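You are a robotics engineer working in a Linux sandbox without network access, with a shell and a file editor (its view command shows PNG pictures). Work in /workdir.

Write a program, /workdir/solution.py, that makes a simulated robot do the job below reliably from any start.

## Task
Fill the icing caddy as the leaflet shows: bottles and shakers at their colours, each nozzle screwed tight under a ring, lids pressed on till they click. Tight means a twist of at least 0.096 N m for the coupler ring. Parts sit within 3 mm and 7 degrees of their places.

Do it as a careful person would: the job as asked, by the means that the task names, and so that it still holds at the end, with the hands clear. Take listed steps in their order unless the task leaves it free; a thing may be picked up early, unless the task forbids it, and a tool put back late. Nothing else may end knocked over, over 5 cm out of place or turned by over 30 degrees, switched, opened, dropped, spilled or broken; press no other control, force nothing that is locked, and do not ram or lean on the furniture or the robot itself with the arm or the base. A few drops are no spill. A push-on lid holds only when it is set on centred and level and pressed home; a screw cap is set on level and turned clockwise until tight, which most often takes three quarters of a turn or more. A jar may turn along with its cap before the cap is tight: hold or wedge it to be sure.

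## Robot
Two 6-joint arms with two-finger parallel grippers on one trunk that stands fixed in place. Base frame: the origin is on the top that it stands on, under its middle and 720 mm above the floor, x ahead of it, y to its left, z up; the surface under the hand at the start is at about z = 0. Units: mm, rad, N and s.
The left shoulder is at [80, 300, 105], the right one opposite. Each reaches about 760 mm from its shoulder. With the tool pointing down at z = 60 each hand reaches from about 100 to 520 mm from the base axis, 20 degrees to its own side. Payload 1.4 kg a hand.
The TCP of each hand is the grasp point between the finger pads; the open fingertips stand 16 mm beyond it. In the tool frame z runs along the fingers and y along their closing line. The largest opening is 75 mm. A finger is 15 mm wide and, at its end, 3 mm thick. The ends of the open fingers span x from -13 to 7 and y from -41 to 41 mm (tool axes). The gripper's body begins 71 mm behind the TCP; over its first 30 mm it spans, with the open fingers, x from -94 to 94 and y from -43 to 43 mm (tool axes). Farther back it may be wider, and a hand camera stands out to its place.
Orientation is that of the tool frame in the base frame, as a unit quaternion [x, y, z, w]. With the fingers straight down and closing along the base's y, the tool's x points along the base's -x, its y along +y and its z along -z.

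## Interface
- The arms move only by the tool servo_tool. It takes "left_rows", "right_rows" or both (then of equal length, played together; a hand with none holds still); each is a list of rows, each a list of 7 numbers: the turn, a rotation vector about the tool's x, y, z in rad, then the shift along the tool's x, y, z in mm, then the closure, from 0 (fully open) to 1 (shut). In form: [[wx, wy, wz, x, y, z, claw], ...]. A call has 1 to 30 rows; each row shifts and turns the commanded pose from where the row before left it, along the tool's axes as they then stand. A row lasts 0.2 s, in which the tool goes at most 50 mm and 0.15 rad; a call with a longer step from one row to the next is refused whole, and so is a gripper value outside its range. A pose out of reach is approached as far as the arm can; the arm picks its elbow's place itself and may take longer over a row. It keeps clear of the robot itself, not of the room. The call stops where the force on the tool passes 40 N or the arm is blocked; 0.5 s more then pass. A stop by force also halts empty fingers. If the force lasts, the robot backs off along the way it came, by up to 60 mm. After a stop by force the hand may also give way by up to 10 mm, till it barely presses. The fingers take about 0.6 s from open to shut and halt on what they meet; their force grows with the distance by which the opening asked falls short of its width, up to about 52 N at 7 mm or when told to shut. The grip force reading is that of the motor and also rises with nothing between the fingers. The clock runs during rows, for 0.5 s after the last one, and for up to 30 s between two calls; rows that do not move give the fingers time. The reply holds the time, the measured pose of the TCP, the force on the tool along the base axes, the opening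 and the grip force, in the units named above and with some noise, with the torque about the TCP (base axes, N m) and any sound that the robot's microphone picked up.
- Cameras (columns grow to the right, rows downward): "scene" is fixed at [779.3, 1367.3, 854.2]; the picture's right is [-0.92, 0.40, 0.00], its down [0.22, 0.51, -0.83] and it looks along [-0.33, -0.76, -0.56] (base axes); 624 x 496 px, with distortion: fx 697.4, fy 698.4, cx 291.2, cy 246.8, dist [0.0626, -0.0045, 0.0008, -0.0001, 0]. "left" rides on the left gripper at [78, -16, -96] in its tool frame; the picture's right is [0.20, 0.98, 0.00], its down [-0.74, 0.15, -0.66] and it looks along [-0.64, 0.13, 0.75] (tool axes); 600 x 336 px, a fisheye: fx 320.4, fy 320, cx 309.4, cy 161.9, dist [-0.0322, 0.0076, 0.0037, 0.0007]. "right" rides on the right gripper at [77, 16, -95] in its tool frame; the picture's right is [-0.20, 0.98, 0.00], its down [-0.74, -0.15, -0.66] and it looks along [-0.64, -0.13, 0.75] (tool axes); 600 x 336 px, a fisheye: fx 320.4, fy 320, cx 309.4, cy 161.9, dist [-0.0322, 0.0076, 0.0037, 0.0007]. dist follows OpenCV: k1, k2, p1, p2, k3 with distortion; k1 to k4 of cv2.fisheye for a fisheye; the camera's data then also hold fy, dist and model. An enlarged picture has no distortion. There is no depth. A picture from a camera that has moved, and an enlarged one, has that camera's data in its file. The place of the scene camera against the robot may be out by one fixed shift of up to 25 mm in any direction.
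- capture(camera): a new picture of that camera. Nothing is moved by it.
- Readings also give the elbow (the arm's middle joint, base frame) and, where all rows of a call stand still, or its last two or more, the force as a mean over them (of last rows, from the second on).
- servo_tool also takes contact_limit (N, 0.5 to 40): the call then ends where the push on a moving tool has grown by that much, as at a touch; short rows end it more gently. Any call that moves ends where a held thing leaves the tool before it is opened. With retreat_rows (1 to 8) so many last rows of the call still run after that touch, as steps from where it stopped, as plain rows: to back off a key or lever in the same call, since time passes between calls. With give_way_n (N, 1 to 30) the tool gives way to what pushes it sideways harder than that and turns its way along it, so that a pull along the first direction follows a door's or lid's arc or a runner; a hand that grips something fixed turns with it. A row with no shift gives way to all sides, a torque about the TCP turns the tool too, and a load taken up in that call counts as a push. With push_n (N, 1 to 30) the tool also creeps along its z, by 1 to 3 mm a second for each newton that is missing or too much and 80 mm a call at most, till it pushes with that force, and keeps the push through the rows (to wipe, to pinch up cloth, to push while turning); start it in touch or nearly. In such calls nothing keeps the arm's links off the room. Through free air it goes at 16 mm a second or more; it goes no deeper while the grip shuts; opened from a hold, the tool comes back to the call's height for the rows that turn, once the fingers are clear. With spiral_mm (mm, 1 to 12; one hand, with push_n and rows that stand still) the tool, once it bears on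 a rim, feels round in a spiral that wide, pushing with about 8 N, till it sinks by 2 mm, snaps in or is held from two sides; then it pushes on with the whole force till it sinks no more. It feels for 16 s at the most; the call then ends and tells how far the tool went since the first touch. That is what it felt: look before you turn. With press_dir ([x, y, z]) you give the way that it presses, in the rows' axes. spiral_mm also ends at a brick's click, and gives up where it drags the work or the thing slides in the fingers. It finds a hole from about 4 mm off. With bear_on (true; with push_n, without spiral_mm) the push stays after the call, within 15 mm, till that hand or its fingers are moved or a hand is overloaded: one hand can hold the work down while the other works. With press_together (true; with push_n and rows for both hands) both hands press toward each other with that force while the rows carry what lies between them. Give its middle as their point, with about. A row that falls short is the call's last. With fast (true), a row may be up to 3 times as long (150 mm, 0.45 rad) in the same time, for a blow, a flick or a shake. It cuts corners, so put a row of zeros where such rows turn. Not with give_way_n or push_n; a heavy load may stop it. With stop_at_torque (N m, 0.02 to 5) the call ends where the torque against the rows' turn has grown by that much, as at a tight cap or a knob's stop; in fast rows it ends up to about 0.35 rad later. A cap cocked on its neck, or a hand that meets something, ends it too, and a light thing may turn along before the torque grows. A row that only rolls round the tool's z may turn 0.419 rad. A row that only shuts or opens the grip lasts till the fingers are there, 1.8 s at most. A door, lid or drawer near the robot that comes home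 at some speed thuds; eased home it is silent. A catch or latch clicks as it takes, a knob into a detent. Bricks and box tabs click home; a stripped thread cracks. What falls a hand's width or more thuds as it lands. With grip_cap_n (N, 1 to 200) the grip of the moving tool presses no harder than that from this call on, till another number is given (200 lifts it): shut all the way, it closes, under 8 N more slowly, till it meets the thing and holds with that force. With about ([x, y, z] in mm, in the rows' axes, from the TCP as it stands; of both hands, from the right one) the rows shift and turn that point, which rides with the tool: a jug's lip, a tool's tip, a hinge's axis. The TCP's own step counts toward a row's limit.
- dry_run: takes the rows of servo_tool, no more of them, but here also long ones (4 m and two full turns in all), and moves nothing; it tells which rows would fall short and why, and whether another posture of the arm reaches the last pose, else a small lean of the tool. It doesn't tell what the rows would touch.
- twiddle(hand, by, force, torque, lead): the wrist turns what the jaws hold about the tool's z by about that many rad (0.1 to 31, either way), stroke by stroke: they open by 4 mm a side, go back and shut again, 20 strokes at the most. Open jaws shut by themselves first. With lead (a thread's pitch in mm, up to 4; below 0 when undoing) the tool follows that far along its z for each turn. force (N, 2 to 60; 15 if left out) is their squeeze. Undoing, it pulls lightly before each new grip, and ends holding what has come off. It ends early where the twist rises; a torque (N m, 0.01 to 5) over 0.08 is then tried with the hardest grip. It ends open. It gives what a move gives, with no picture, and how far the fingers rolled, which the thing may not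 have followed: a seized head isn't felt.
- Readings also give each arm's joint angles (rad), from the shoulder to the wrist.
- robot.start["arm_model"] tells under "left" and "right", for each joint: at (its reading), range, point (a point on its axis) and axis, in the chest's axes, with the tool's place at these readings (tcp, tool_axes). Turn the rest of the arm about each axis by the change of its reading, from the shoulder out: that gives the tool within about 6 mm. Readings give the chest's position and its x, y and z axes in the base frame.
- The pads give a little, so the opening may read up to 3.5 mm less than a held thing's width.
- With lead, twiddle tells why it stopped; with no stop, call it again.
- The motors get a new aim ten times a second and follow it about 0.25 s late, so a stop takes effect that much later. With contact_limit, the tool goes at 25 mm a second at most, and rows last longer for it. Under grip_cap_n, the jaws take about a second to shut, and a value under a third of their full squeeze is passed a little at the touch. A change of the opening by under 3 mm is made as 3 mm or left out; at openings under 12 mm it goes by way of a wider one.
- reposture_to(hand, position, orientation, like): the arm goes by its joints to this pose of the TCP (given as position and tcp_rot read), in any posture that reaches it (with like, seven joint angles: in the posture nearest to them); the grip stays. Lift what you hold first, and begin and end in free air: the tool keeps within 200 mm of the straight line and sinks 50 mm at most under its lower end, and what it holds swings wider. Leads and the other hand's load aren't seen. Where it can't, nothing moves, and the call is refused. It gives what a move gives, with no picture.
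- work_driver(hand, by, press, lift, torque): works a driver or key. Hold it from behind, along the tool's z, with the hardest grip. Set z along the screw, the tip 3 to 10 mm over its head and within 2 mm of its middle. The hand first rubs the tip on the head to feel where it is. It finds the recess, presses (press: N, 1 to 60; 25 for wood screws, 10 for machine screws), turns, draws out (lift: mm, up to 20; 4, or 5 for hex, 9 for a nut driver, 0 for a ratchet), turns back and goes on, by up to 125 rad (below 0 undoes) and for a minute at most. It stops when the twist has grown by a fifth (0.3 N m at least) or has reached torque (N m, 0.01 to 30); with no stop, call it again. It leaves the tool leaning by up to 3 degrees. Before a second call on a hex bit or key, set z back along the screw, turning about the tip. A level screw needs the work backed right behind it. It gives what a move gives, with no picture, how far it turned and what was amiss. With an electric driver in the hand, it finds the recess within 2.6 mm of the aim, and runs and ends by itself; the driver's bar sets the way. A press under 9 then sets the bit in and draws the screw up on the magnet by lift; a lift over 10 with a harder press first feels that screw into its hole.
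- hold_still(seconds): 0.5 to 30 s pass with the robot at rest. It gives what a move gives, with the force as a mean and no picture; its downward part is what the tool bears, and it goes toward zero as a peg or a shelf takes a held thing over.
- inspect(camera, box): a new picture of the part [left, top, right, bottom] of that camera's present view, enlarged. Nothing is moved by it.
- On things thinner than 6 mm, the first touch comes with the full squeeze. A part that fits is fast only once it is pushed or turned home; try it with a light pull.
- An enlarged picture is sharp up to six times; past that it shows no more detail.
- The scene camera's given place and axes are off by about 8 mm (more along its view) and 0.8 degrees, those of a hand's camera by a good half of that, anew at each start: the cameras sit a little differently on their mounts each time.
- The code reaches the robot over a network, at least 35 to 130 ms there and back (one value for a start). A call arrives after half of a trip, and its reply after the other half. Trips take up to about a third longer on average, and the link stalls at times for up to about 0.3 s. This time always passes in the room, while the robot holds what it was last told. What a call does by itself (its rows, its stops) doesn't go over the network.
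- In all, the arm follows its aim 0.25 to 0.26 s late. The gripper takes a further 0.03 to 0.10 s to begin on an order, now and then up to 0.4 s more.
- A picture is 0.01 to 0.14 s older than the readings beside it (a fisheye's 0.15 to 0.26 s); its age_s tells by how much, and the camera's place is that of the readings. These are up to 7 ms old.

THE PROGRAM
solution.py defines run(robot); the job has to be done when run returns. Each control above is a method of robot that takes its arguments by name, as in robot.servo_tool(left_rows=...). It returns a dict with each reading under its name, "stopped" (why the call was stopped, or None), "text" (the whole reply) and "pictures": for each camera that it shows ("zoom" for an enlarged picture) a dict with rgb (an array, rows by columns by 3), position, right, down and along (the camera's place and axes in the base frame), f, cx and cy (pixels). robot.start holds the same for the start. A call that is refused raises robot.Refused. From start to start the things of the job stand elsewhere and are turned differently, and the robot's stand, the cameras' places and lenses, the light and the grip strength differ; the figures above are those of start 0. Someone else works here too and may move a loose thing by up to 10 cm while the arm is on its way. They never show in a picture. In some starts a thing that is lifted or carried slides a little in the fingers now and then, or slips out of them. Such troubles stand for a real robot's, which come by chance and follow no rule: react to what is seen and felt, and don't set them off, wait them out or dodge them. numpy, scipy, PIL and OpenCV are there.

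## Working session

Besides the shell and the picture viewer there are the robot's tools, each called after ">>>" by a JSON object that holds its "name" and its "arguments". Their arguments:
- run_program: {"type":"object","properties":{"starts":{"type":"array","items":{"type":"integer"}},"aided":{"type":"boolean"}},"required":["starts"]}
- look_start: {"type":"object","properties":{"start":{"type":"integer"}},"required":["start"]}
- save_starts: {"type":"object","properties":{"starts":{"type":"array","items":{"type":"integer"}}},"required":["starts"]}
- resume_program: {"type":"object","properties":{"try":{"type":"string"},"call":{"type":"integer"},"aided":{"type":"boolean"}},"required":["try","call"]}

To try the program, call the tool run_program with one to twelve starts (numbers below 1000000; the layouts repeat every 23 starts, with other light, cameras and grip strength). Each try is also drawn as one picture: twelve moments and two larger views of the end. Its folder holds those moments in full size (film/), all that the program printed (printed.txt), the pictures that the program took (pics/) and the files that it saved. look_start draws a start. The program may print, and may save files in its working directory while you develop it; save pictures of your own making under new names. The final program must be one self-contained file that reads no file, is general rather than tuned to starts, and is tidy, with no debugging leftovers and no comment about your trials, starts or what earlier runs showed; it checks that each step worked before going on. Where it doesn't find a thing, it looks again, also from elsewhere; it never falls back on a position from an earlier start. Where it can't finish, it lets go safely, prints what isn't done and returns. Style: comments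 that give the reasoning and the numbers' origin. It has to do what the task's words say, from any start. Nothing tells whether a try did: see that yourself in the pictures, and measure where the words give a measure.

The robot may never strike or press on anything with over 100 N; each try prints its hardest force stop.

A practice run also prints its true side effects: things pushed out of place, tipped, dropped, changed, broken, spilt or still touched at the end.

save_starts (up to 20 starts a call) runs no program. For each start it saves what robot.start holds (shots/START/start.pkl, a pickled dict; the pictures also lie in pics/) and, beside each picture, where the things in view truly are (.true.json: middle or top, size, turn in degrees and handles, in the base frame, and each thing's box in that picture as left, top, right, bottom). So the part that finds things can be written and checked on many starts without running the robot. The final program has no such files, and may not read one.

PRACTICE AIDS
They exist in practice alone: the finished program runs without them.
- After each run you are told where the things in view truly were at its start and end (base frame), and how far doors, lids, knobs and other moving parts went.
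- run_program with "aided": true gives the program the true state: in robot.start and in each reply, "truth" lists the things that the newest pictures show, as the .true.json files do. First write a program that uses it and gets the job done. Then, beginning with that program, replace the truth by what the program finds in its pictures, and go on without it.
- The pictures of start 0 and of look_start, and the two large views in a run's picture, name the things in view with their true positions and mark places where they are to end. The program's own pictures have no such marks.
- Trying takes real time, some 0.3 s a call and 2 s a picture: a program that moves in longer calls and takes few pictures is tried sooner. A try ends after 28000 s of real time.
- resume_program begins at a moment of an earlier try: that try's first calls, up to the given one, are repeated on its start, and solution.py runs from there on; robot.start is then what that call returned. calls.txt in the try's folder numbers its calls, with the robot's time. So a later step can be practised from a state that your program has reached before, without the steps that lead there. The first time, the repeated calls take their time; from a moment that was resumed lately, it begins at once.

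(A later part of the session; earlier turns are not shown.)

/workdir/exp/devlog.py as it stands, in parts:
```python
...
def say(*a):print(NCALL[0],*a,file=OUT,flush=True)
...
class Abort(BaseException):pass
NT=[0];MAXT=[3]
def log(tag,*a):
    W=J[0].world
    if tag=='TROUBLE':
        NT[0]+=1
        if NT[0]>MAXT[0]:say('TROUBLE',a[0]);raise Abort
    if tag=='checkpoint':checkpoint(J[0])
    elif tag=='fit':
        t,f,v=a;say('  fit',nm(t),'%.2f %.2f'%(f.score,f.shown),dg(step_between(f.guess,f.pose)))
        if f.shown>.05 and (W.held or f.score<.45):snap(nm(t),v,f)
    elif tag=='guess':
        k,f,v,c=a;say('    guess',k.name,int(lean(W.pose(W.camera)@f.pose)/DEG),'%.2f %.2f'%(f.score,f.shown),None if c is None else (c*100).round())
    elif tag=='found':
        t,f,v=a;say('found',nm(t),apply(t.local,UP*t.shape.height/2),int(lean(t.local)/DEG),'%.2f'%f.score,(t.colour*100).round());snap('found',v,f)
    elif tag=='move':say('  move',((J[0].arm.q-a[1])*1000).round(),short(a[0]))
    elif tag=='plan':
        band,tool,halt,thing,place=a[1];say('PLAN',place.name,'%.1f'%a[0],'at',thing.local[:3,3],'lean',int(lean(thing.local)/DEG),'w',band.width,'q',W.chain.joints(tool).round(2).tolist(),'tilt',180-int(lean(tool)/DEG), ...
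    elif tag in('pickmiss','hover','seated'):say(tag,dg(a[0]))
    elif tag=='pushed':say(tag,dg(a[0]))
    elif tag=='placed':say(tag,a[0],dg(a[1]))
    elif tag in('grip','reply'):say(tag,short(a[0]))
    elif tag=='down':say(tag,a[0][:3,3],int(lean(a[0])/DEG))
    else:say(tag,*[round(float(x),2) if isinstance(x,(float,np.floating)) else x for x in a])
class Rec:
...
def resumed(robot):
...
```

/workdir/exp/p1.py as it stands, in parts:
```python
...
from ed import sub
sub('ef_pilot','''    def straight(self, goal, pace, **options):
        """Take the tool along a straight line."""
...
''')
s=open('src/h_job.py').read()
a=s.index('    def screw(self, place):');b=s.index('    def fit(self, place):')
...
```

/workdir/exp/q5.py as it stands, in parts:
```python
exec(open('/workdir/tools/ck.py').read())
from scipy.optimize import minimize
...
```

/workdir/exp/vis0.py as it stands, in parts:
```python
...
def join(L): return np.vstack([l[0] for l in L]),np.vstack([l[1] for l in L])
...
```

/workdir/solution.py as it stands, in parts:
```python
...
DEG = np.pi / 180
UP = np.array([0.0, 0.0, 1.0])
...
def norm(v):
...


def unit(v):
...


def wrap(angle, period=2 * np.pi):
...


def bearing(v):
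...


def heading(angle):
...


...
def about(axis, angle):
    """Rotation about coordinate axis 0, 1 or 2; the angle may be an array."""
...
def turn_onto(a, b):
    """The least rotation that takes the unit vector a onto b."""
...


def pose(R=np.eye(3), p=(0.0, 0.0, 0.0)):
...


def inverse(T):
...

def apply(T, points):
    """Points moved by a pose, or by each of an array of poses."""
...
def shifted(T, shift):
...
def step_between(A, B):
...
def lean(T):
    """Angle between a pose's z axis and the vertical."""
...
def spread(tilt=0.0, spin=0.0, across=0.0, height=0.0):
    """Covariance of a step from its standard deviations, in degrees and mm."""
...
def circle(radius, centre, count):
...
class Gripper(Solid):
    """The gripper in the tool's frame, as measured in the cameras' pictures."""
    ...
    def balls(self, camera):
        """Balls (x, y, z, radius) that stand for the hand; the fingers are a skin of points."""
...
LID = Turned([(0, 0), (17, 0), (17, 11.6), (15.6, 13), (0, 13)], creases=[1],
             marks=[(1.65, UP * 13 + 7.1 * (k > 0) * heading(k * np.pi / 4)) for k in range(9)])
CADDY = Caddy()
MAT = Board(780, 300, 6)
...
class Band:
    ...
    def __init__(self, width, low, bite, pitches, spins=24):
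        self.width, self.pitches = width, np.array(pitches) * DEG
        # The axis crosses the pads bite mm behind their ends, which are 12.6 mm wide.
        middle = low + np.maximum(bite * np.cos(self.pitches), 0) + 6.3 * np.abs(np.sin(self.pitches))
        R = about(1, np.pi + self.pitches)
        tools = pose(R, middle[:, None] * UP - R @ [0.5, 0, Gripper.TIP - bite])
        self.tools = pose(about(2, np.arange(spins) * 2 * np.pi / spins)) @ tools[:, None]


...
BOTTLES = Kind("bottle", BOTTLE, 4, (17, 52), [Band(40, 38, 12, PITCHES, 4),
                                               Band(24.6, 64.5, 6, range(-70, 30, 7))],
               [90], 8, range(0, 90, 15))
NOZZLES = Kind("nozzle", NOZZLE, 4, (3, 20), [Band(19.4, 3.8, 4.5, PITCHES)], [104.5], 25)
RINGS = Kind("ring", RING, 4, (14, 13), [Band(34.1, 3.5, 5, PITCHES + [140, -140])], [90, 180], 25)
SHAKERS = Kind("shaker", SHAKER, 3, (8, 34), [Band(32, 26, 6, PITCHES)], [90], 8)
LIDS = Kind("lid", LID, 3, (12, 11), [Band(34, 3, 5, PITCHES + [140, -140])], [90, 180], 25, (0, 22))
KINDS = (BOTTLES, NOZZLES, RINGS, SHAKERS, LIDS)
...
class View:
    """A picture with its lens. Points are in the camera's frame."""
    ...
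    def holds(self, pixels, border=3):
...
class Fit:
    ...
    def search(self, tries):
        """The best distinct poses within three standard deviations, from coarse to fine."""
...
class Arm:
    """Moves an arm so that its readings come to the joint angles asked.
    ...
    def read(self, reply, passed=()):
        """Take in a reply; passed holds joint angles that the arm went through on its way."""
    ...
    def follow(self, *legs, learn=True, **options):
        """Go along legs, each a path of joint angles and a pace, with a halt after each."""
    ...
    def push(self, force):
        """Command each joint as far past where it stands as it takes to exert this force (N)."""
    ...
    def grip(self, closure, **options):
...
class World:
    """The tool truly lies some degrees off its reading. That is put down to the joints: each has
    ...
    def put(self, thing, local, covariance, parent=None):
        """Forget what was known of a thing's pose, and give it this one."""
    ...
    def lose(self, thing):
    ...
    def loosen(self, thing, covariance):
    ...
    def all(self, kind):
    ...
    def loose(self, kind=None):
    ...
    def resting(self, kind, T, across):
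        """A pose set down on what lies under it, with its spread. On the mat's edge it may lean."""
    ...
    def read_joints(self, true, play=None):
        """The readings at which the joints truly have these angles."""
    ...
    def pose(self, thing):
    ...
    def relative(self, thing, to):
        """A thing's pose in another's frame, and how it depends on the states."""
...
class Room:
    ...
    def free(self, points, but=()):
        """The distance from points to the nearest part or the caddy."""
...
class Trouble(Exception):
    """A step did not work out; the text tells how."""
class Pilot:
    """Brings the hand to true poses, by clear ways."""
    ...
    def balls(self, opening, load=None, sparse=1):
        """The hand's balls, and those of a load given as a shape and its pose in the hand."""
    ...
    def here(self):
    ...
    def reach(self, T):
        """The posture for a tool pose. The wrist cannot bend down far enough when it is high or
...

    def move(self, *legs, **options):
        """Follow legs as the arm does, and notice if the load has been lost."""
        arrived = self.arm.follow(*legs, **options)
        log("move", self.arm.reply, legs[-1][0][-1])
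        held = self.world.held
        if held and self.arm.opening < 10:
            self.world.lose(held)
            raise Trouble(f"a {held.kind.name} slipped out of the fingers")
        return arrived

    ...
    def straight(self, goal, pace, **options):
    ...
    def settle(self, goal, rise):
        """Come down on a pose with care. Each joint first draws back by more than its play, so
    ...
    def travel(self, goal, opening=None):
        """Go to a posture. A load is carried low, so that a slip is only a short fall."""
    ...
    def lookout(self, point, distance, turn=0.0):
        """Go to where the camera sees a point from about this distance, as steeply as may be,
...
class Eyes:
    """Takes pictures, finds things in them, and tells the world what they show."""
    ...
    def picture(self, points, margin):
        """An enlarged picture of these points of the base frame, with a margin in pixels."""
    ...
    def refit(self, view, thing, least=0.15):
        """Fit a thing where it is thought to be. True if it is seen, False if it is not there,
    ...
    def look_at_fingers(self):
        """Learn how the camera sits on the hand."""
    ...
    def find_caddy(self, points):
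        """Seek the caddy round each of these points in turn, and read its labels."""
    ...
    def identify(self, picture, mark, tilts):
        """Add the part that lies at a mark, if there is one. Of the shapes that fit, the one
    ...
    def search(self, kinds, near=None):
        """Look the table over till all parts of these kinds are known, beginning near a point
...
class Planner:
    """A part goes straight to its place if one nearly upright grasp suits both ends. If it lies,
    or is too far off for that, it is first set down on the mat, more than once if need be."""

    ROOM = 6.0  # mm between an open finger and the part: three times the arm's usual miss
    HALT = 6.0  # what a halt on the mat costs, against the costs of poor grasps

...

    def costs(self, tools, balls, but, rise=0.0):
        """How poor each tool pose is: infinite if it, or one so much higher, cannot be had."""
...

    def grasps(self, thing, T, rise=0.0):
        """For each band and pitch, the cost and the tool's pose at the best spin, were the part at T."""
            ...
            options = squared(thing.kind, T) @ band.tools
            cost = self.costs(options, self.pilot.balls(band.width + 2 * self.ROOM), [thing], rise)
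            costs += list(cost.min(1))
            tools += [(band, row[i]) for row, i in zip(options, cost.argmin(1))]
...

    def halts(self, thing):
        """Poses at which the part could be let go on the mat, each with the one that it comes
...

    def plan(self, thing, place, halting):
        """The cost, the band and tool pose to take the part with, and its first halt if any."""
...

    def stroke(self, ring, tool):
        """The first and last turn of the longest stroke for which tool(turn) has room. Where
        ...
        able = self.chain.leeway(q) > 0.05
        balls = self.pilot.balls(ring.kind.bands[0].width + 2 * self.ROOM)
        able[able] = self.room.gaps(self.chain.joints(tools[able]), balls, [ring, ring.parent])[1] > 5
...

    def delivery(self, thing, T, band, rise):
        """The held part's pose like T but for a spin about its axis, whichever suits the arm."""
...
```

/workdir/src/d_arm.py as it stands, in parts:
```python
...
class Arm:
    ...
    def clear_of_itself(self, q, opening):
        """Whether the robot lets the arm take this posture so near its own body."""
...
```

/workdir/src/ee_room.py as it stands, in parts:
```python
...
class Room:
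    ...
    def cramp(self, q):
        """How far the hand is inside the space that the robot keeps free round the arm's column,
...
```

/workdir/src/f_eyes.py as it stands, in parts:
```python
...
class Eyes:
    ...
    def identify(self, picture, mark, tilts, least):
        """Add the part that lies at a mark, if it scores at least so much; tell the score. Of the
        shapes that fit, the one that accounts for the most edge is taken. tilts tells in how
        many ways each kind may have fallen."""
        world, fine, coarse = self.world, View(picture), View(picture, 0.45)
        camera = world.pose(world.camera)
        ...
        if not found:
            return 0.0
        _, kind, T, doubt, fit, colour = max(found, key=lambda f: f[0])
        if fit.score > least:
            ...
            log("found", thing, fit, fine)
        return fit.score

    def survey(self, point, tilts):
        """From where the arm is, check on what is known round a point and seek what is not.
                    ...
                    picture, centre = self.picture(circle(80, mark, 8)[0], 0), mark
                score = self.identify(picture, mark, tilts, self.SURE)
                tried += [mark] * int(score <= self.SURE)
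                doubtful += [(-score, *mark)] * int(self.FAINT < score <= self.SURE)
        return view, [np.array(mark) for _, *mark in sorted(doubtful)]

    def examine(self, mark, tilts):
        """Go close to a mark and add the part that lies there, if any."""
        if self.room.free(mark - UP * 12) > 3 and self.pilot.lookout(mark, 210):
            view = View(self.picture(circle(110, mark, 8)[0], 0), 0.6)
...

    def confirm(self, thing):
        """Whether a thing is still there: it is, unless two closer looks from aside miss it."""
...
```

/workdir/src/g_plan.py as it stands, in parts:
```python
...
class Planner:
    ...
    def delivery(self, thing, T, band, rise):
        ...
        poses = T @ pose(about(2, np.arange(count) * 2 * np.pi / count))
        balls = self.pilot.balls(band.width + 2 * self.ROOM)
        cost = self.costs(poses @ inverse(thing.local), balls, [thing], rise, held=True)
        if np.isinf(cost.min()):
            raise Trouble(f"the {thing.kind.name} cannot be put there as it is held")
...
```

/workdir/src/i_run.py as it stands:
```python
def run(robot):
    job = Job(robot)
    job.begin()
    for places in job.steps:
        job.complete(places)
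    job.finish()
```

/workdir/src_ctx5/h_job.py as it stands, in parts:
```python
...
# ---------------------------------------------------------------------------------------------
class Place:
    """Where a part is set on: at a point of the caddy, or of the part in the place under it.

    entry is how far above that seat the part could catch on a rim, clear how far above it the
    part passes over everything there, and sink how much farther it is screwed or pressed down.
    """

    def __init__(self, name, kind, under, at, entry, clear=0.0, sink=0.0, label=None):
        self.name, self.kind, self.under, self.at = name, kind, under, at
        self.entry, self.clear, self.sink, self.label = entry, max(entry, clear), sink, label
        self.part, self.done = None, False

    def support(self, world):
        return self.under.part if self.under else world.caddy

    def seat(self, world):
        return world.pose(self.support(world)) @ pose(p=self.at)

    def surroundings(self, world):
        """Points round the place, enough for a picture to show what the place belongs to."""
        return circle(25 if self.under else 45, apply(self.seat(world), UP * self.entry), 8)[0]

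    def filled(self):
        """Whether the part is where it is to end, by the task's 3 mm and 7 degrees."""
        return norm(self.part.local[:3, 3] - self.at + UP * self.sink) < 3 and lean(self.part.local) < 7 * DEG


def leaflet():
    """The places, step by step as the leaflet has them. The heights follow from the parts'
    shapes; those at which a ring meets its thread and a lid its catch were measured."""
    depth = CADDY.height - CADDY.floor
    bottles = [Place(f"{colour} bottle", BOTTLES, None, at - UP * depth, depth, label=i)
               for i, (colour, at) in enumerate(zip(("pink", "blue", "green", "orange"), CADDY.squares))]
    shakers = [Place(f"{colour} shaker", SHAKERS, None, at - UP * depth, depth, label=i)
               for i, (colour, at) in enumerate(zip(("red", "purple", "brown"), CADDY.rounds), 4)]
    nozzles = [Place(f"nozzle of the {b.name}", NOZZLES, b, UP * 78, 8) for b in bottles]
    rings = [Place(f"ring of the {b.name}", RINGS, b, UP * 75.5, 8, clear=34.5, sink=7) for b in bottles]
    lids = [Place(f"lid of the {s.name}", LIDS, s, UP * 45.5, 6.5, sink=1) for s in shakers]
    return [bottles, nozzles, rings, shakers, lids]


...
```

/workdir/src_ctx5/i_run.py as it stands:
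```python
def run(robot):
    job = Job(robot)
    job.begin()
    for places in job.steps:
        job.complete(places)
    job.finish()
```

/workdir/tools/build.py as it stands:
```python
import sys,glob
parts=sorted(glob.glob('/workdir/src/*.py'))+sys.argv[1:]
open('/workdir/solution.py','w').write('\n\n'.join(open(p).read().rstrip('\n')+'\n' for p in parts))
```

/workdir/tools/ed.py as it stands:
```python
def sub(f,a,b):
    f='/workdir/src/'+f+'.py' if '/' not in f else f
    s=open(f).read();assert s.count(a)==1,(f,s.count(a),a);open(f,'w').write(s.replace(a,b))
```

```bash
cd /workdir && python3 - <<'E'
import sys;sys.path.insert(0,'tools')
from ed import sub
sub('f_eyes','''        """Add the part that lies at a mark, if it scores at least so much; tell the score. Of the
        shapes that fit, the one that accounts for the most edge is taken. tilts tells in how
        many ways each kind may have fallen."""
''','''        """Add the part that lies at a mark, if it scores over least; give its score and middle.
        Of the shapes that fit, the one that accounts for the most edge is taken. tilts tells in
        how many ways each kind may have fallen."""
''')
sub('f_eyes','''            return 0.0
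        _, kind''','''            return 0.0, mark
        _, kind''')
sub('f_eyes','''        return fit.score

    def survey''','''        return fit.score, apply(camera @ fit.pose, UP * kind.shape.height / 2)

    def survey''')
sub('f_eyes','''                score = self.identify(picture, mark, tilts, self.SURE)
                tried += [mark] * int(score <= self.SURE)
                doubtful += [(-score, *mark)] * int(self.FAINT < score <= self.SURE)
        return view, [np.array(mark) for _, *mark in sorted(doubtful)]
''','''                score, middle = self.identify(picture, mark, tilts, self.SURE)
                if score <= self.SURE:
                    tried.append(mark)
                    doubtful.append((score, middle))
        return view, [middle for score, middle in sorted(doubtful, key=lambda d: -d[0]) if score]
''')
sub('f_eyes','if self.room.free(mark - UP * 12) > 3 and self.pilot.lookout(mark, 210):','if self.room.free(mark) > 3 and self.pilot.lookout(mark, 210):')
s=open('src/h_job.py').read()
head=s[:s.index('class Place:')]
open('src/h_job.py','w').write(head+'''class Place:
    """Where a part is set on: at a point of the caddy, or of the part in the first of the places
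    that it needs filled.

    entry is how far above that seat the part could catch on a rim, clear how far above it the
    part passes over everything there, and sink how much farther it is screwed or pressed down.
    """

    def __init__(self, name, kind, needs, at, entry, clear=0.0, sink=0.0, label=None):
        self.name, self.kind, self.needs, self.at = name, kind, needs, at
        self.entry, self.clear, self.sink, self.label = entry, max(entry, clear), sink, label
        self.part, self.done, self.attempts = None, False, 0

    def support(self, world):
        return self.needs[0].part if self.needs else world.caddy

    def seat(self, world):
        return world.pose(self.support(world)) @ pose(p=self.at)

    def stack(self, world):
        """The things that show where the place is, from the bottom up. The caddy lies too far
        under a bottle's neck to be in a close picture of it."""
        return [world.caddy] * (self.kind not in (NOZZLES, RINGS)) + [p.part for p in self.needs]

    def surroundings(self, world):
        """Points round the place, enough for a picture to show the stack."""
        middle = apply(self.seat(world), UP * self.entry)
        if self.kind in (NOZZLES, RINGS):
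            return circle(25, middle, 8)[0]
        return circle(45, np.r_[middle[:2], MAT.height + CADDY.height], 8)[0]

    def filled(self):
        """Whether the part is where it is to end, by the task's 3 mm and 7 degrees."""
        return norm(self.part.local[:3, 3] - self.at + UP * self.sink) < 3 and lean(self.part.local) < 7 * DEG


def leaflet():
    """The places, step by step as the leaflet has them. The heights follow from the parts'
    shapes; those at which a ring meets its thread and a lid its catch were measured."""
    depth = CADDY.height - CADDY.floor
    bottles = [Place(f"{colour} bottle", BOTTLES, [], at - UP * depth, depth, label=i)
               for i, (colour, at) in enumerate(zip(("pink", "blue", "green", "orange"), CADDY.squares))]
    shakers = [Place(f"{colour} shaker", SHAKERS, [], at - UP * depth, depth, label=i)
               for i, (colour, at) in enumerate(zip(("red", "purple", "brown"), CADDY.rounds), 4)]
    nozzles = [Place(f"nozzle of the {b.name}", NOZZLES, [b], UP * 78, 8) for b in bottles]
    rings = [Place(f"ring of the {b.name}", RINGS, [b, nozzle], UP * 75.5, 8, clear=34.5, sink=7)
             for b, nozzle in zip(bottles, nozzles)]
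    lids = [Place(f"lid of the {s.name}", LIDS, [s], UP * 45.5, 6.5, sink=1) for s in shakers]
    return [bottles, nozzles, rings, shakers, lids]


class Hand:
    """What the hand does with a part."""

    SQUEEZE = 25  # N: holds any part well, and is half of what the fingers can do
    TWIST = 0.15  # N m: the 0.096 asked for, and a margin for the friction in the reading
    RING_GRIP = 32  # N: the pads slip on a ring at about 0.008 N m for each newton
    THREAD = 2.3  # mm a turn: a ring sinks by 7 mm in three turns

    def __init__(self, eyes, planner):
        self.eyes, self.planner, self.pilot = eyes, planner, eyes.pilot
        self.world, self.arm = eyes.world, eyes.world.arm
        self.band = None  # by which the last part was taken

    def find_again(self, thing, *others, also=()):
        """Look at a part that the hand has come to; someone may have moved it meanwhile."""
        if self.eyes.look(*others, thing, also=also)[-1] is False:
            if not thing.parent:
                self.world.lose(thing)
            raise Trouble(f"a {thing.kind.name} is no longer where it was")

    def line_up(self, thing, wanted, depth, *others, also=()):
        """Check that the fingertips stand at a part as wanted() has it, and mend that. The pads
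        are 12 mm wide, so 2 mm aside do no harm; depth is how far off they may be in height."""
        world, tips = self.world, UP * Gripper.TIP
        for patience in (1, 1, 1.3, 1.7):
            world.loosen(thing, spread(0, 0, 0.5, 0.7))
            self.find_again(thing, *others, also=also)
            miss = apply(world.pose(world.hand), tips) - apply(wanted(), tips)
            log("pickmiss", step_between(wanted(), world.pose(world.hand)))
            if norm(miss[:2]) < 2.2 * patience and abs(miss[2]) < depth * patience:
                return
            self.pilot.settle(wanted(), 5)
        raise Trouble(f"the fingers cannot be brought to a {thing.kind.name}")

    def approach(self, thing, tool, opening, rise):
        """Come down on a part from so high above, to a tool pose planned for where it was seen."""
        world, pilot, planned = self.world, self.pilot, self.world.pose(thing)

        def wanted():
            T = world.pose(thing)
            if thing.kind is not BOTTLES:  # a round part's spin means nothing
                T = pose(turn_onto(planned[:3, 2], T[:3, 2]) @ planned[:3, :3], T[:3, 3])
            return T @ inverse(planned) @ tool

        pilot.travel(pilot.reach(shifted(tool, UP * rise)), opening)
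        if not thing.parent:
            world.loosen(thing, spread(0, 2, 2, 0))
        self.find_again(thing)
        pilot.straight(shifted(wanted(), UP * (rise - 12)), 0.3)
        pilot.straight(wanted(), 0.2)
        self.line_up(thing, wanted, 1.5)

    def pick(self, thing, band, tool):
        world, arm = self.world, self.arm
        self.band = band
        self.approach(thing, tool, band.opening, self.rise_over(thing, tool))
        arm.grip(1.0, grip_cap_n=self.SQUEEZE)
        log("grip", arm.reply)
        if abs(arm.opening - band.width) > 5:
            self.let_go()
            world.lose(thing)
            raise Trouble(f"the fingers missed a {thing.kind.name}")
        # The pads centre the part between them and turn it square to them.
        held = world.relative(thing, world.hand)[0]
        pad = apply(inverse(held), UP * (Gripper.TIP - 5))[2] * UP
        R = turn_onto(held[:3, 2], unit(held[:3, 2] * [1, 0, 1])) @ held[:3, :3]
        if len(band.tools[0]) == 4:
            R = R @ about(2, wrap(bearing(R[1]), np.pi / 2))
        world.put(thing, pose(R, apply(held, pad) * [1, 0, 1] - R @ pad),
                  np.diag(np.square([0.6 * DEG, 2 * DEG, 1 * DEG, 1.2, 0.3, 1.0])), world.hand)
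        world.held = thing
        self.pilot.rise(20, 0.25)
        self.check_hold()

    def check_hold(self, *others, also=()):
        """See how the part sits in the fingers; it may have slid along the pads or pivoted.
        Tells what the same picture shows of the other things."""
        thing = self.world.held
        for slid in (0.3, 4):
            self.world.loosen(thing, np.diag(np.square([0, slid * 2 * DEG, 0, slid, 0, slid])))
            held, *seen = self.eyes.look(thing, *others, also=also)
            if held:
                return seen
        raise Trouble(f"the {thing.kind.name} is not to be seen in the fingers")

    def open(self):
        self.arm.grip(1 - self.band.opening / Arm.OPEN)

    def let_go(self):
        """Ease the push, and open."""
        self.arm.push(UP * 0)
        self.world.held = None
        self.open()

    def rise_over(self, thing, tool):
        """How far a tool has to rise for its fingertips to be well clear of a part."""
        top = apply(self.world.pose(thing), thing.shape.skin)[:, 2].max()
        return max(top + 15 - apply(tool, UP * Gripper.TIP)[2], 28)

    def set_down(self, T):
        """Set the held part down on the mat, in a pose like T."""
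        world, pilot, thing = self.world, self.pilot, self.world.held
        T = self.planner.delivery(thing, T, self.band, 0)
        pilot.travel(pilot.reach(shifted(T, UP * 22) @ inverse(thing.local)))
        with contextlib.suppress(Trouble):
            self.check_hold()
        pilot.straight(shifted(T, UP * 6) @ inverse(thing.local), 0.2)
        pilot.straight(shifted(T, UP * -2.5) @ inverse(thing.local), 0.1, learn=False)
        T, rise = world.pose(thing), self.rise_over(thing, world.pose(world.hand))
        log("down", T)
        if lean(T) < 0.7:
            T = pose(turn_onto(T[:3, 2], UP) @ T[:3, :3], T[:3, 3])
        world.put(thing, *world.resting(thing.kind, T, 4))
        self.let_go()
        pilot.rise(rise)
        if self.eyes.look(thing) != [True]:
            world.lose(thing)

    def put_aside(self):
        """Set the held part down wherever that can be done, if need be just as it is held."""
        thing = self.world.held
        poses = [T for T, _ in self.planner.halts(thing)]
        for T in poses + [self.planner.as_held(thing, T) for T in poses[::len(poses) // 3]]:
            if self.world.held:
                with contextlib.suppress(Trouble):
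                    self.set_down(T)

    def insert(self, place):
        """Bring the held part over its place, and lower it in; gives its spin there. Chamfers
        and the soft arm forgive about 2 mm; the last look has to show it well within that."""
        world, pilot, thing, aim = self.world, self.pilot, self.world.held, np.zeros(3)

        def tool(height):
            return shifted(place.seat(world), aim + UP * height) @ spin @ inverse(thing.local)

        def miss():
            return step_between(place.seat(world) @ spin, world.pose(thing))

        def look(least):
            world.loosen(place.support(world), spread(0.2 * bool(place.needs), 0.1, 0.2, 0))
            seen = self.check_hold(*place.stack(world), also=[place.surroundings(world)])
            if not any(seen) or False in seen[-least:]:
                raise Trouble(f"the place of the {place.name} is not as it should be")

        for _ in range(3):
            spin = inverse(place.seat(world)) @ self.planner.delivery(
                thing, place.seat(world), self.band, place.entry + 3)
            pilot.travel(pilot.reach(tool(place.clear + 16)))
            look(max(len(place.needs), 1))
            if place.clear > place.entry:
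                pilot.straight(tool(place.clear + 3), 0.2)
                pilot.straight(tool(place.entry + 14), 0.15)
            for _ in range(4):
                pilot.settle(tool(place.entry + 5), 5)
                look(1)
                log("hover", miss())
                if norm(miss()[3:5] - aim[:2]) < 1.3:
                    break
            if place.kind is LIDS:  # it has to keep level under the push
                self.arm.grip(1.0, grip_cap_n=200)
            pilot.straight(tool(-4), 0.08, learn=False)
            self.check_hold()
            log("pushed", miss(), self.arm.reply)
            if miss()[5] < 3.2:
                return spin
            # The side that caught is raised. A cap has to go toward it, a peg away from it.
            raised = np.cross(UP, miss()[:3])
            aim += unit(raised) * min(norm(raised) / (3 * DEG), 1) * (1.5 if place.needs else -1.5)
            pilot.rise(place.clear + 16 - miss()[5], 0.2)
            self.check_hold()
        raise Trouble(f"the {place.name} does not go in")

    def press(self, clicks):
        """Press down harder and harder till there is a click more than so many. The task gives
        30 N at most; the joints' friction takes a few."""
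        for force in (14, 19, 23, 27, 33):
            if self.arm.clicks == clicks:
                self.arm.push(-UP * force)
                log("reply", self.arm.reply)
        return self.arm.clicks > clicks

    def screw(self, place):
        """Turn a ring that is on its thread, stroke by stroke, till the twist is there twice
        running. The robot's own twiddle opens the jaws too wide for the nozzles next to it."""
        world, pilot, ring, stops, turned = self.world, self.pilot, place.part, 0, 0.0
        grasp = self.band.tools[0, 0]

        def tool(turn):
            """The hand straight over the ring, turned so far clockwise."""
            return pose(world.pose(ring.parent)[:3, :3] @ about(2, -turn), world.pose(ring)[:3, 3]) @ grasp

        def turn_now():
            """The hand's present turn, counted as the stroke's are."""
            turn = bearing(grasp[:3, 0]) - bearing(world.relative(world.hand, ring.parent)[0][:3, 0])
            expected = first + pilot.here()[5] - pilot.reach(tool(first))[5]
            return expected + wrap(turn - expected)

        def arc(start, end):
            return np.linspace(start, end, int(abs(end - start) / 0.15) + 2)[1:]

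        while stops < 2 and turned < 2 * place.sink / self.THREAD * 2 * np.pi:
            first, last = self.planner.stroke(ring, tool)
            pilot.straight(tool(turn_now()), 0.2)
            pilot.along([tool(turn) for turn in arc(turn_now(), first)], 0.9)
            self.line_up(ring, lambda: tool(first), 2.5, ring.parent, also=[place.surroundings(world)])
            log("ring", ring.local[:3, 3], first, last - first)
            self.arm.grip(1.0, grip_cap_n=self.RING_GRIP)
            if ring.local[2, 3] > place.at[2] - 1:  # the thread takes only under a push
                self.arm.push(-UP * 10)
                self.arm.push(UP * 0)
            start = turn_now()
            pilot.along([shifted(tool(turn), -UP * (turn - start) / (2 * np.pi) * self.THREAD)
                         for turn in arc(start, last)], 0.8, learn=False, stop_at_torque=self.TWIST)
            reply, rolled = self.arm.reply, turn_now() - start
            turned += max(rolled, 0.5)
            log("reply", reply)
            log("rolled", rolled, turned)
            self.open()
            sunk = min(rolled / (2 * np.pi) * self.THREAD, ring.local[2, 3] - place.at[2] + place.sink)
            world.put(ring, shifted(ring.local, -UP * sunk), spread(1, 1, 0.5, 1), ring.parent)
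            world.loosen(ring.parent, spread(0.7, 1, 0.4, 0))
            stops = (stops * (rolled < 0.4) + 1) * bool(reply["stopped"])
        return stops == 2

    def fit(self, place):
        """Put the held part in its place and make it fast."""
        world, thing, clicks = self.world, self.world.held, self.arm.clicks
        spin = self.insert(place)
        fast = place.kind is not LIDS or self.press(clicks)
        world.put(thing, pose(p=place.at) @ spin, spread(1.5, 2, 0.8, 1.5), place.support(world))
        place.part = thing
        self.let_go()
        self.leave(place, self.screw(place) if place.kind is RINGS else fast)

    def fasten(self, place):
        """Come back to a ring that is not tight, or press a lid on with the shut fingertips."""
        thing, clicks, self.band = place.part, self.arm.clicks, place.kind.bands[0]
        tool = self.planner.grasps(thing, self.world.pose(thing), held=True)[1][0][1]
        if place.kind is RINGS:
            self.approach(thing, tool, self.band.opening, 50)
            self.leave(place, self.screw(place))
        else:
            top = apply(self.world.pose(thing), UP * (LID.height + 2))
            self.approach(thing, shifted(tool, top - apply(tool, UP * Gripper.TIP)), 0, 25)
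            self.leave(place, self.press(clicks))

    def leave(self, place, fast):
        """Rise from a part that was put in its place, and see how it sits."""
        world, thing = self.world, place.part
        self.pilot.rise(self.rise_over(thing, world.pose(world.hand)) + place.clear - place.entry)
        seen = self.eyes.look(*place.stack(world), thing, also=[place.surroundings(world)])
        log("placed", seen, step_between(pose(p=place.at - UP * place.sink), thing.local))
        if not seen[-1]:
            world.loosen(thing, spread(4, 0, 1.5, 3))
        if not (seen[-1] and place.filled() or self.eyes.confirm(thing)):
            world.lose(thing)
            raise Trouble(f"the {place.name} did not stay in its place")
        place.done = fast and place.filled()
        if not place.filled() and place.kind is not RINGS:  # it will be taken and set in again
            world.put(thing, world.pose(thing), spread(2, 2, 2, 2))
            place.part = None
        if not place.done:
            raise Trouble(f"the {place.name} does not sit right")


class Job:
    ATTEMPTS = 8  # moves for one place; a part that lies badly takes three without any mishap

    def __init__(self, robot):
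        scene = robot.start["pictures"]["scene"]
        eye, along = np.array(scene["position"]), np.array(scene["along"])
        middle = eye - along * eye[2] / along[2]  # the scene camera is aimed at the work
        self.arm = Arm(robot, "left" if middle[1] > 0 else "right")
        self.world = World(self.arm, robot.start)
        self.room = Room(self.world, robot.start)
        self.pilot = Pilot(self.world, self.room)
        self.eyes, self.planner = Eyes(robot, self.pilot), Planner(self.pilot)
        self.hand = Hand(self.eyes, self.planner)
        self.steps = leaflet()
        self.places = sum(self.steps, [])
        self.checked = True  # nothing has happened since the caddy was last looked over

    def lookouts(self):
        """Points of the table all round the arm, those ahead of the robot first."""
        base = self.arm.chain.base * [1, 1, 0]
        return [base + 340 * heading(b * DEG) for b in (-25, 0, -55, 30, 60, -85)]

    def begin(self):
        self.arm.follow(([[self.arm.q[0], -0.15, 1.5, 1.4, 0, 0]], 1))  # straight up and back
        self.eyes.look_at_fingers()
        self.eyes.find_caddy(self.lookouts())
        self.room.unknown = 110
        self.eyes.search(KINDS)
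        self.room.unknown = 0

    def open_places(self):
        """The places that can be worked on, of the earliest step that has any."""
        for place in self.places:
            if place.part not in self.world.things or not place.part.parent:
                place.part, place.done = None, False
        for step in self.steps:
            places = [place for place in step if not place.done and place.attempts < self.ATTEMPTS
                      and all(need.done for need in place.needs)]
            if places:
                return places
        return []

    def pairs(self, places):
        """The loose parts that could go to these places, each with its place."""
        parts = self.world.loose(places[0].kind)
        if places[0].label is None:
            return [(part, places[0]) for part in parts]
        empty = [place for place in self.places if place.kind is places[0].kind and not place.part]
        apart = [norm(part.colour - self.eyes.labels[place.label]) for part in parts for place in empty]
        log("colours", np.round(apart, 2).tolist())
        matches = zip(*linear_sum_assignment(np.reshape(apart, (len(parts), len(empty))) ** 2))
        return [(parts[i], empty[j]) for i, j in matches if empty[j] in places]

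    def choose(self, pairs):
        """The easiest next move for one of these parts; None if there is none."""
        for _ in range(8):
            plans = [(*self.planner.plan(part, place, False), part, place) for part, place in pairs]
            if min((plan[0] for plan in plans), default=0) > 2 * Planner.HALT:
                plans += [(*self.planner.plan(part, place, True), part, place) for part, place in pairs]
            cost, *plan = min(plans, key=lambda plan: plan[0], default=[np.inf])
            if np.isinf(cost):
                return None
            log("plan", cost, plan)
            band, tool, _, part, _ = plan
            if self.pilot.allowed(tool, band.opening) and self.pilot.allowed(
                    shifted(tool, UP * self.hand.rise_over(part, tool)), band.opening):
                break
            self.planner.failed.append(tool)
        return plan

    def advance(self, places):
        """Move one part on: into its place, to where it can be taken better, or fast."""
        world, kind = self.world, places[0].kind
        for place in places:
            if place.part:
                place.attempts += 2
                return self.hand.fasten(place)
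        if world.lost is not None or not self.pairs(places):
            near, world.lost = world.lost, None
            self.eyes.search([kind], near)
        plan = self.choose(self.pairs(places))
        if not plan:
            for place in places:
                place.attempts += self.ATTEMPTS / 2
            for part in world.loose(kind):  # they may be wrongly seen, so they are sought anew
                world.lose(part)
            raise Trouble(f"no {kind.name} is to be found within reach")
        band, tool, halt, part, place = plan
        place.attempts += 1
        self.planner.failed.append(tool)
        self.hand.pick(part, band, tool)
        self.planner.failed.pop()
        if halt is None:
            self.hand.fit(place)
        else:
            self.hand.set_down(halt)

    def get_clear(self):
        """Rise from whatever the hand is at, and put down what it holds."""
        with contextlib.suppress(Trouble):
            if not self.world.held and self.hand.band and 10 < self.arm.opening < self.hand.band.width + 3:
                self.hand.let_go()
            self.pilot.rise(45)
        if self.world.held:
            self.hand.put_aside()
        if self.world.held:
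            raise Trouble(f"the {self.world.held.kind.name} cannot be put down")

    def check_caddy(self):
        """See that the caddy is where it was, and all that was put in is still there."""
        world, eyes, caddy = self.world, self.eyes, self.world.caddy
        world.loosen(caddy, spread(0, 1.5, 4, 0))
        self.pilot.lookout(caddy.local[:3, 3], 380)
        view = View(eyes.picture(apply(caddy.local, CADDY.border[0]), 25))
        if not eyes.refit(view, caddy):
            eyes.find_caddy([caddy.local[:3, 3], *self.lookouts()])
            view = View(eyes.picture(apply(caddy.local, CADDY.border[0]), 25))
        parts = [place.part for place in self.places if place.part in world.things]
        for part in [part for part in parts if eyes.refit(view, part, 0.3) is False]:
            if part in world.things and not eyes.confirm(part):
                print(f"a {part.kind.name} has left its place")
                world.lose(part)

    def work(self):
        """Go on while there is a place to work on. After any trouble, and at the end, the
        caddy is looked over."""
        while places := self.open_places():
            log("checkpoint")
            try:
                self.advance(places)
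                if not self.open_places():
                    self.check_caddy()
            except Exception as trouble:  # a refused call or a failed fit is got over likewise
                print(trouble)
                log("TROUBLE", trouble)
                self.get_clear()
                self.check_caddy()

    def finish(self):
        """Leave the hand empty, high and clear of everything."""
        if self.world.held:  # it could not be carried off, so it is lowered till it rests
            self.pilot.straight(self.planner.as_held(self.world.held, self.world.pose(self.world.held))
                                @ inverse(self.world.held.local), 0.1, learn=False, contact_limit=12)
            self.hand.let_go()
            self.pilot.rise(60)
        if self.world.caddy:
            self.pilot.lookout(self.world.caddy.local[:3, 3], 380)
''')
open('src/i_run.py','w').write('''def run(robot):
    job = Job(robot)
    for stage in (job.begin, job.work):
        try:
            stage()
        except (Trouble, robot.Refused) as trouble:
            print(trouble)
            break
    with contextlib.suppress(Trouble, robot.Refused):
        job.finish()
    undone = [place.name for place in job.places if not place.done]
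    print("Not done: " + ", ".join(undone) if undone else "The caddy is filled.")
''')
sub('h_job','''        self.checked = True  # nothing has happened since the caddy was last looked over
''','')
sub('bb_kinds','''        self.width, self.pitches = width, np.array(pitches) * DEG
''','''        self.width, self.pitches = width, np.array(pitches) * DEG
        self.opening = width + 12  # 6 mm a side is three times the arm's usual miss
''')
sub('g_plan','''    ROOM = 6.0  # mm between an open finger and the part: three times the arm's usual miss
''','')
sub('g_plan','''    def grasps(self, thing, T, rise=0.0):''','''    def grasps(self, thing, T, rise=0.0, held=False):''')
sub('g_plan','self.pilot.balls(band.width + 2 * self.ROOM), [thing], rise)\n            costs','self.pilot.balls(band.opening), [thing], rise, held)\n            costs')
sub('g_plan','ring.kind.bands[0].width + 2 * self.ROOM','ring.kind.bands[0].opening')
sub('g_plan','''        balls = self.pilot.balls(band.width + 2 * self.ROOM)
        cost = self.costs(poses @ inverse(thing.local), balls, [thing], rise, held=True)
''','''        cost = self.costs(poses @ inverse(thing.local), self.pilot.balls(band.opening), [thing], rise, True)
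''')
sub('g_plan','''    def plan(self, thing, place, halting):''','''    def as_held(self, thing, near):
        """The held part's pose just over the mat near another pose, with the tool upright."""
        outward = bearing(near[:3, 3] - self.chain.base)
        tool = pose(about(2, outward) @ about(1, np.pi), near[:3, 3])
        lowest = min(apply(tool @ thing.local, thing.shape.skin)[:, 2].min(), tool[2, 3] - Gripper.TIP - 3)
        return shifted(tool, UP * (MAT.height - lowest)) @ thing.local

    def plan(self, thing, place, halting):''')
sub('ef_pilot','''    def move(self, *legs''','''    def allowed(self, T, opening):
        """Whether the robot lets the tool come to a pose; it is asked only where that is cramped."""
        try:
            q = self.reach(T)
        except Trouble:
            return False
        return self.room.cramp(q) < -30 or self.arm.clear_of_itself(self.world.read_joints(q), opening)

    def move(self, *legs''')
E
cat > exp/main.py <<'E'
def run(robot):
    robot=Rec(robot);j=J[0]=resumed(robot)
    try:
        if not j:j=J[0]=Job(robot);j.begin();say('cpu',time.process_time(),{k.name:len(j.world.all(k)) for k in KINDS})
        say('caddy',j.world.caddy.local[:3,3],bearing(j.world.caddy.local[:3,0])/DEG)
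        j.work()
        j.finish()
        say('caddy',j.world.caddy.local[:3,3],bearing(j.world.caddy.local[:3,0])/DEG)
    except Abort:print('ABORT')
    except Exception:
        say(traceback.format_exc());print('CRASH',traceback.format_exc()[-300:])
    print('undone',len([p.name for p in j.places if not p.done]),'cpu',int(time.process_time()))
E
python3 - <<'E'
import sys;sys.path.insert(0,'/workdir/tools')
from ed import sub
sub('/workdir/exp/devlog.py',"""        NT[0]+=1
""","""        NT[0]+=1
        if not isinstance(a[0],Trouble):say(traceback.format_exc());NT[0]+=2
""")
sub('/workdir/exp/devlog.py','MAXT=[3]','MAXT=[5]')
E
grep -n "ROOM" src/*.py; python3 tools/build.py exp/devlog.py exp/main.py && python3 -m pyflakes solution.py 2>&1 | head; cat tools/replay.py
```

```text
python3.13: No module named pyflakes
"""replay.py RUN [RESUMEDFROM N]: rerun a try offline on its recorded replies; dumps (call, picture file, world, things) of each look to /tmp/rp/RUN.pkl"""
import sys,pickle,glob,os,io,cv2,numpy as np
run=sys.argv[1];base=f'/workdir/runs/{run}'
R=[];f=open(base+'/replies.pkl','rb')
try:
    while 1:R.append(pickle.load(f))
except EOFError:pass
files=sorted(glob.glob(base+'/pics/*_zoom.png'),key=lambda p:int(os.path.basename(p).split('_')[0]))
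class End(BaseException):pass
class Fake:
    start=R[0];Refused=type('Refused',(Exception,),{});i=0;k=0;file=None
    def __getattr__(s,name):
        def call(**kw):
            s.i+=1
            if s.i>=len(R) or R[s.i][0]!=name:print('end at',s.i,len(R));raise End
            rep=R[s.i][2]
            if name=='inspect':
                s.file=files[s.k];s.k+=1;rep['pictures']['zoom']['rgb']=cv2.imread(s.file)[...,::-1].copy();s.pic={k:v for k,v in rep['pictures']['zoom'].items() if k!='rgb'}
            return rep
        return call
os.makedirs('/tmp/rp/'+run,exist_ok=True);os.chdir('/tmp/rp/'+run)
if len(sys.argv)>2:open('/workdir/exp/resume.txt','w').write(' '.join(sys.argv[2:4]))
G={'__name__':'<run_path>'};exec(compile(open(base+'/solution.py').read(),'sol','exec'),G)
fake=Fake();out=open(f'/tmp/rp/{run}.pkl','wb');G['snap']=lambda*a:0;G['checkpoint']=lambda*a:0
look=G['Eyes'].look
def spy(self,*things,**kw):
    res=look(self,*things,**kw);names=G['_names']()
    class P(pickle.Pickler):
        def persistent_id(s,o):return 'ROBOT' if isinstance(o,G['Rec']) else names.get(id(o)) if getattr(o,'__module__','').startswith('<') else None
    b=io.BytesIO();P(b).dump((self.world,things));pickle.dump((G['NCALL'][0],fake.file,fake.pic,res,b.getvalue()),out);out.flush();return res
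G['Eyes'].look=spy
try:G['run'](fake)
except End:pass
```

```bash
cd /workdir && python3 - <<'E'
import sys;sys.path.insert(0,'tools')
from ed import sub
sub('h_job','''        def look(least):
            world.loosen(place.support(world), spread(0.2 * bool(place.needs), 0.1, 0.2, 0))
            seen = self.check_hold(*place.stack(world), also=[place.surroundings(world)])
            if not any(seen) or False in seen[-least:]:
''','''        def look(*needed):
            """One thing of the stack shows where the place is; none that is needed may be gone."""
            world.loosen(place.support(world), spread(0.2 * bool(place.needs), 0.1, 0.2, 0))
            stack = place.stack(world)
            seen = dict(zip(stack, self.check_hold(*stack, also=[place.surroundings(world)])))
            if not any(seen.values()) or any(seen[need.part] is False for need in needed):
''')
sub('h_job','look(max(len(place.needs), 1))','look(*place.needs)')
sub('h_job','                look(1)\n','                look()\n')
E
cat > tools/lint.py <<'E'
import ast,sys,builtins,dis,types
src=open(sys.argv[1] if len(sys.argv)>1 else '/workdir/solution.py').read();G={'__name__':'x'}
import os;os.makedirs('/tmp/lint',exist_ok=True);os.chdir('/tmp/lint')
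code=compile(src,'s','exec');exec(code,G)
def walk(c):
    for i in dis.get_instructions(c):
        if i.opname=='LOAD_GLOBAL' and i.argval not in G and not hasattr(builtins,i.argval):print('undefined',i.argval,c.co_name)
    for k in c.co_consts:
        if isinstance(k,types.CodeType):walk(k)
walk(code)
T=ast.parse(src);defs={n.name for n in ast.walk(T) if isinstance(n,(ast.FunctionDef,ast.ClassDef))}
stored={n.attr for n in ast.walk(T) if isinstance(n,ast.Attribute) and isinstance(n.ctx,ast.Store)}|{n.id for n in ast.walk(T) if isinstance(n,ast.Name) and isinstance(n.ctx,ast.Store)}
used={n.attr for n in ast.walk(T) if isinstance(n,ast.Attribute) and isinstance(n.ctx,ast.Load)}|{n.id for n in ast.walk(T) if isinstance(n,ast.Name) and isinstance(n.ctx,ast.Load)}
own=('self','world','pilot','arm','eyes','planner','room','chain','place','band','kind','thing','hand','job','part','view','fit')
for n in ast.walk(T):
    if isinstance(n,ast.Attribute) and isinstance(n.ctx,ast.Load):
        o=n.value.id if isinstance(n.value,ast.Name) else n.value.attr if isinstance(n.value,ast.Attribute) else ''
        if (o in own or o[:1].isupper() and o in defs) and n.attr not in defs|stored:print('attr?',o,n.attr,n.lineno)
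print('unused',sorted((defs|stored)-used-{'__init__','_','run'}))
E
python3 tools/build.py exp/devlog.py exp/main.py && OPENBLAS_NUM_THREADS=1 python3 tools/lint.py
```

```text
attr? P copy 1301
unused ['__getattr__', 'given', 'persistent_id', 'persistent_load']
```

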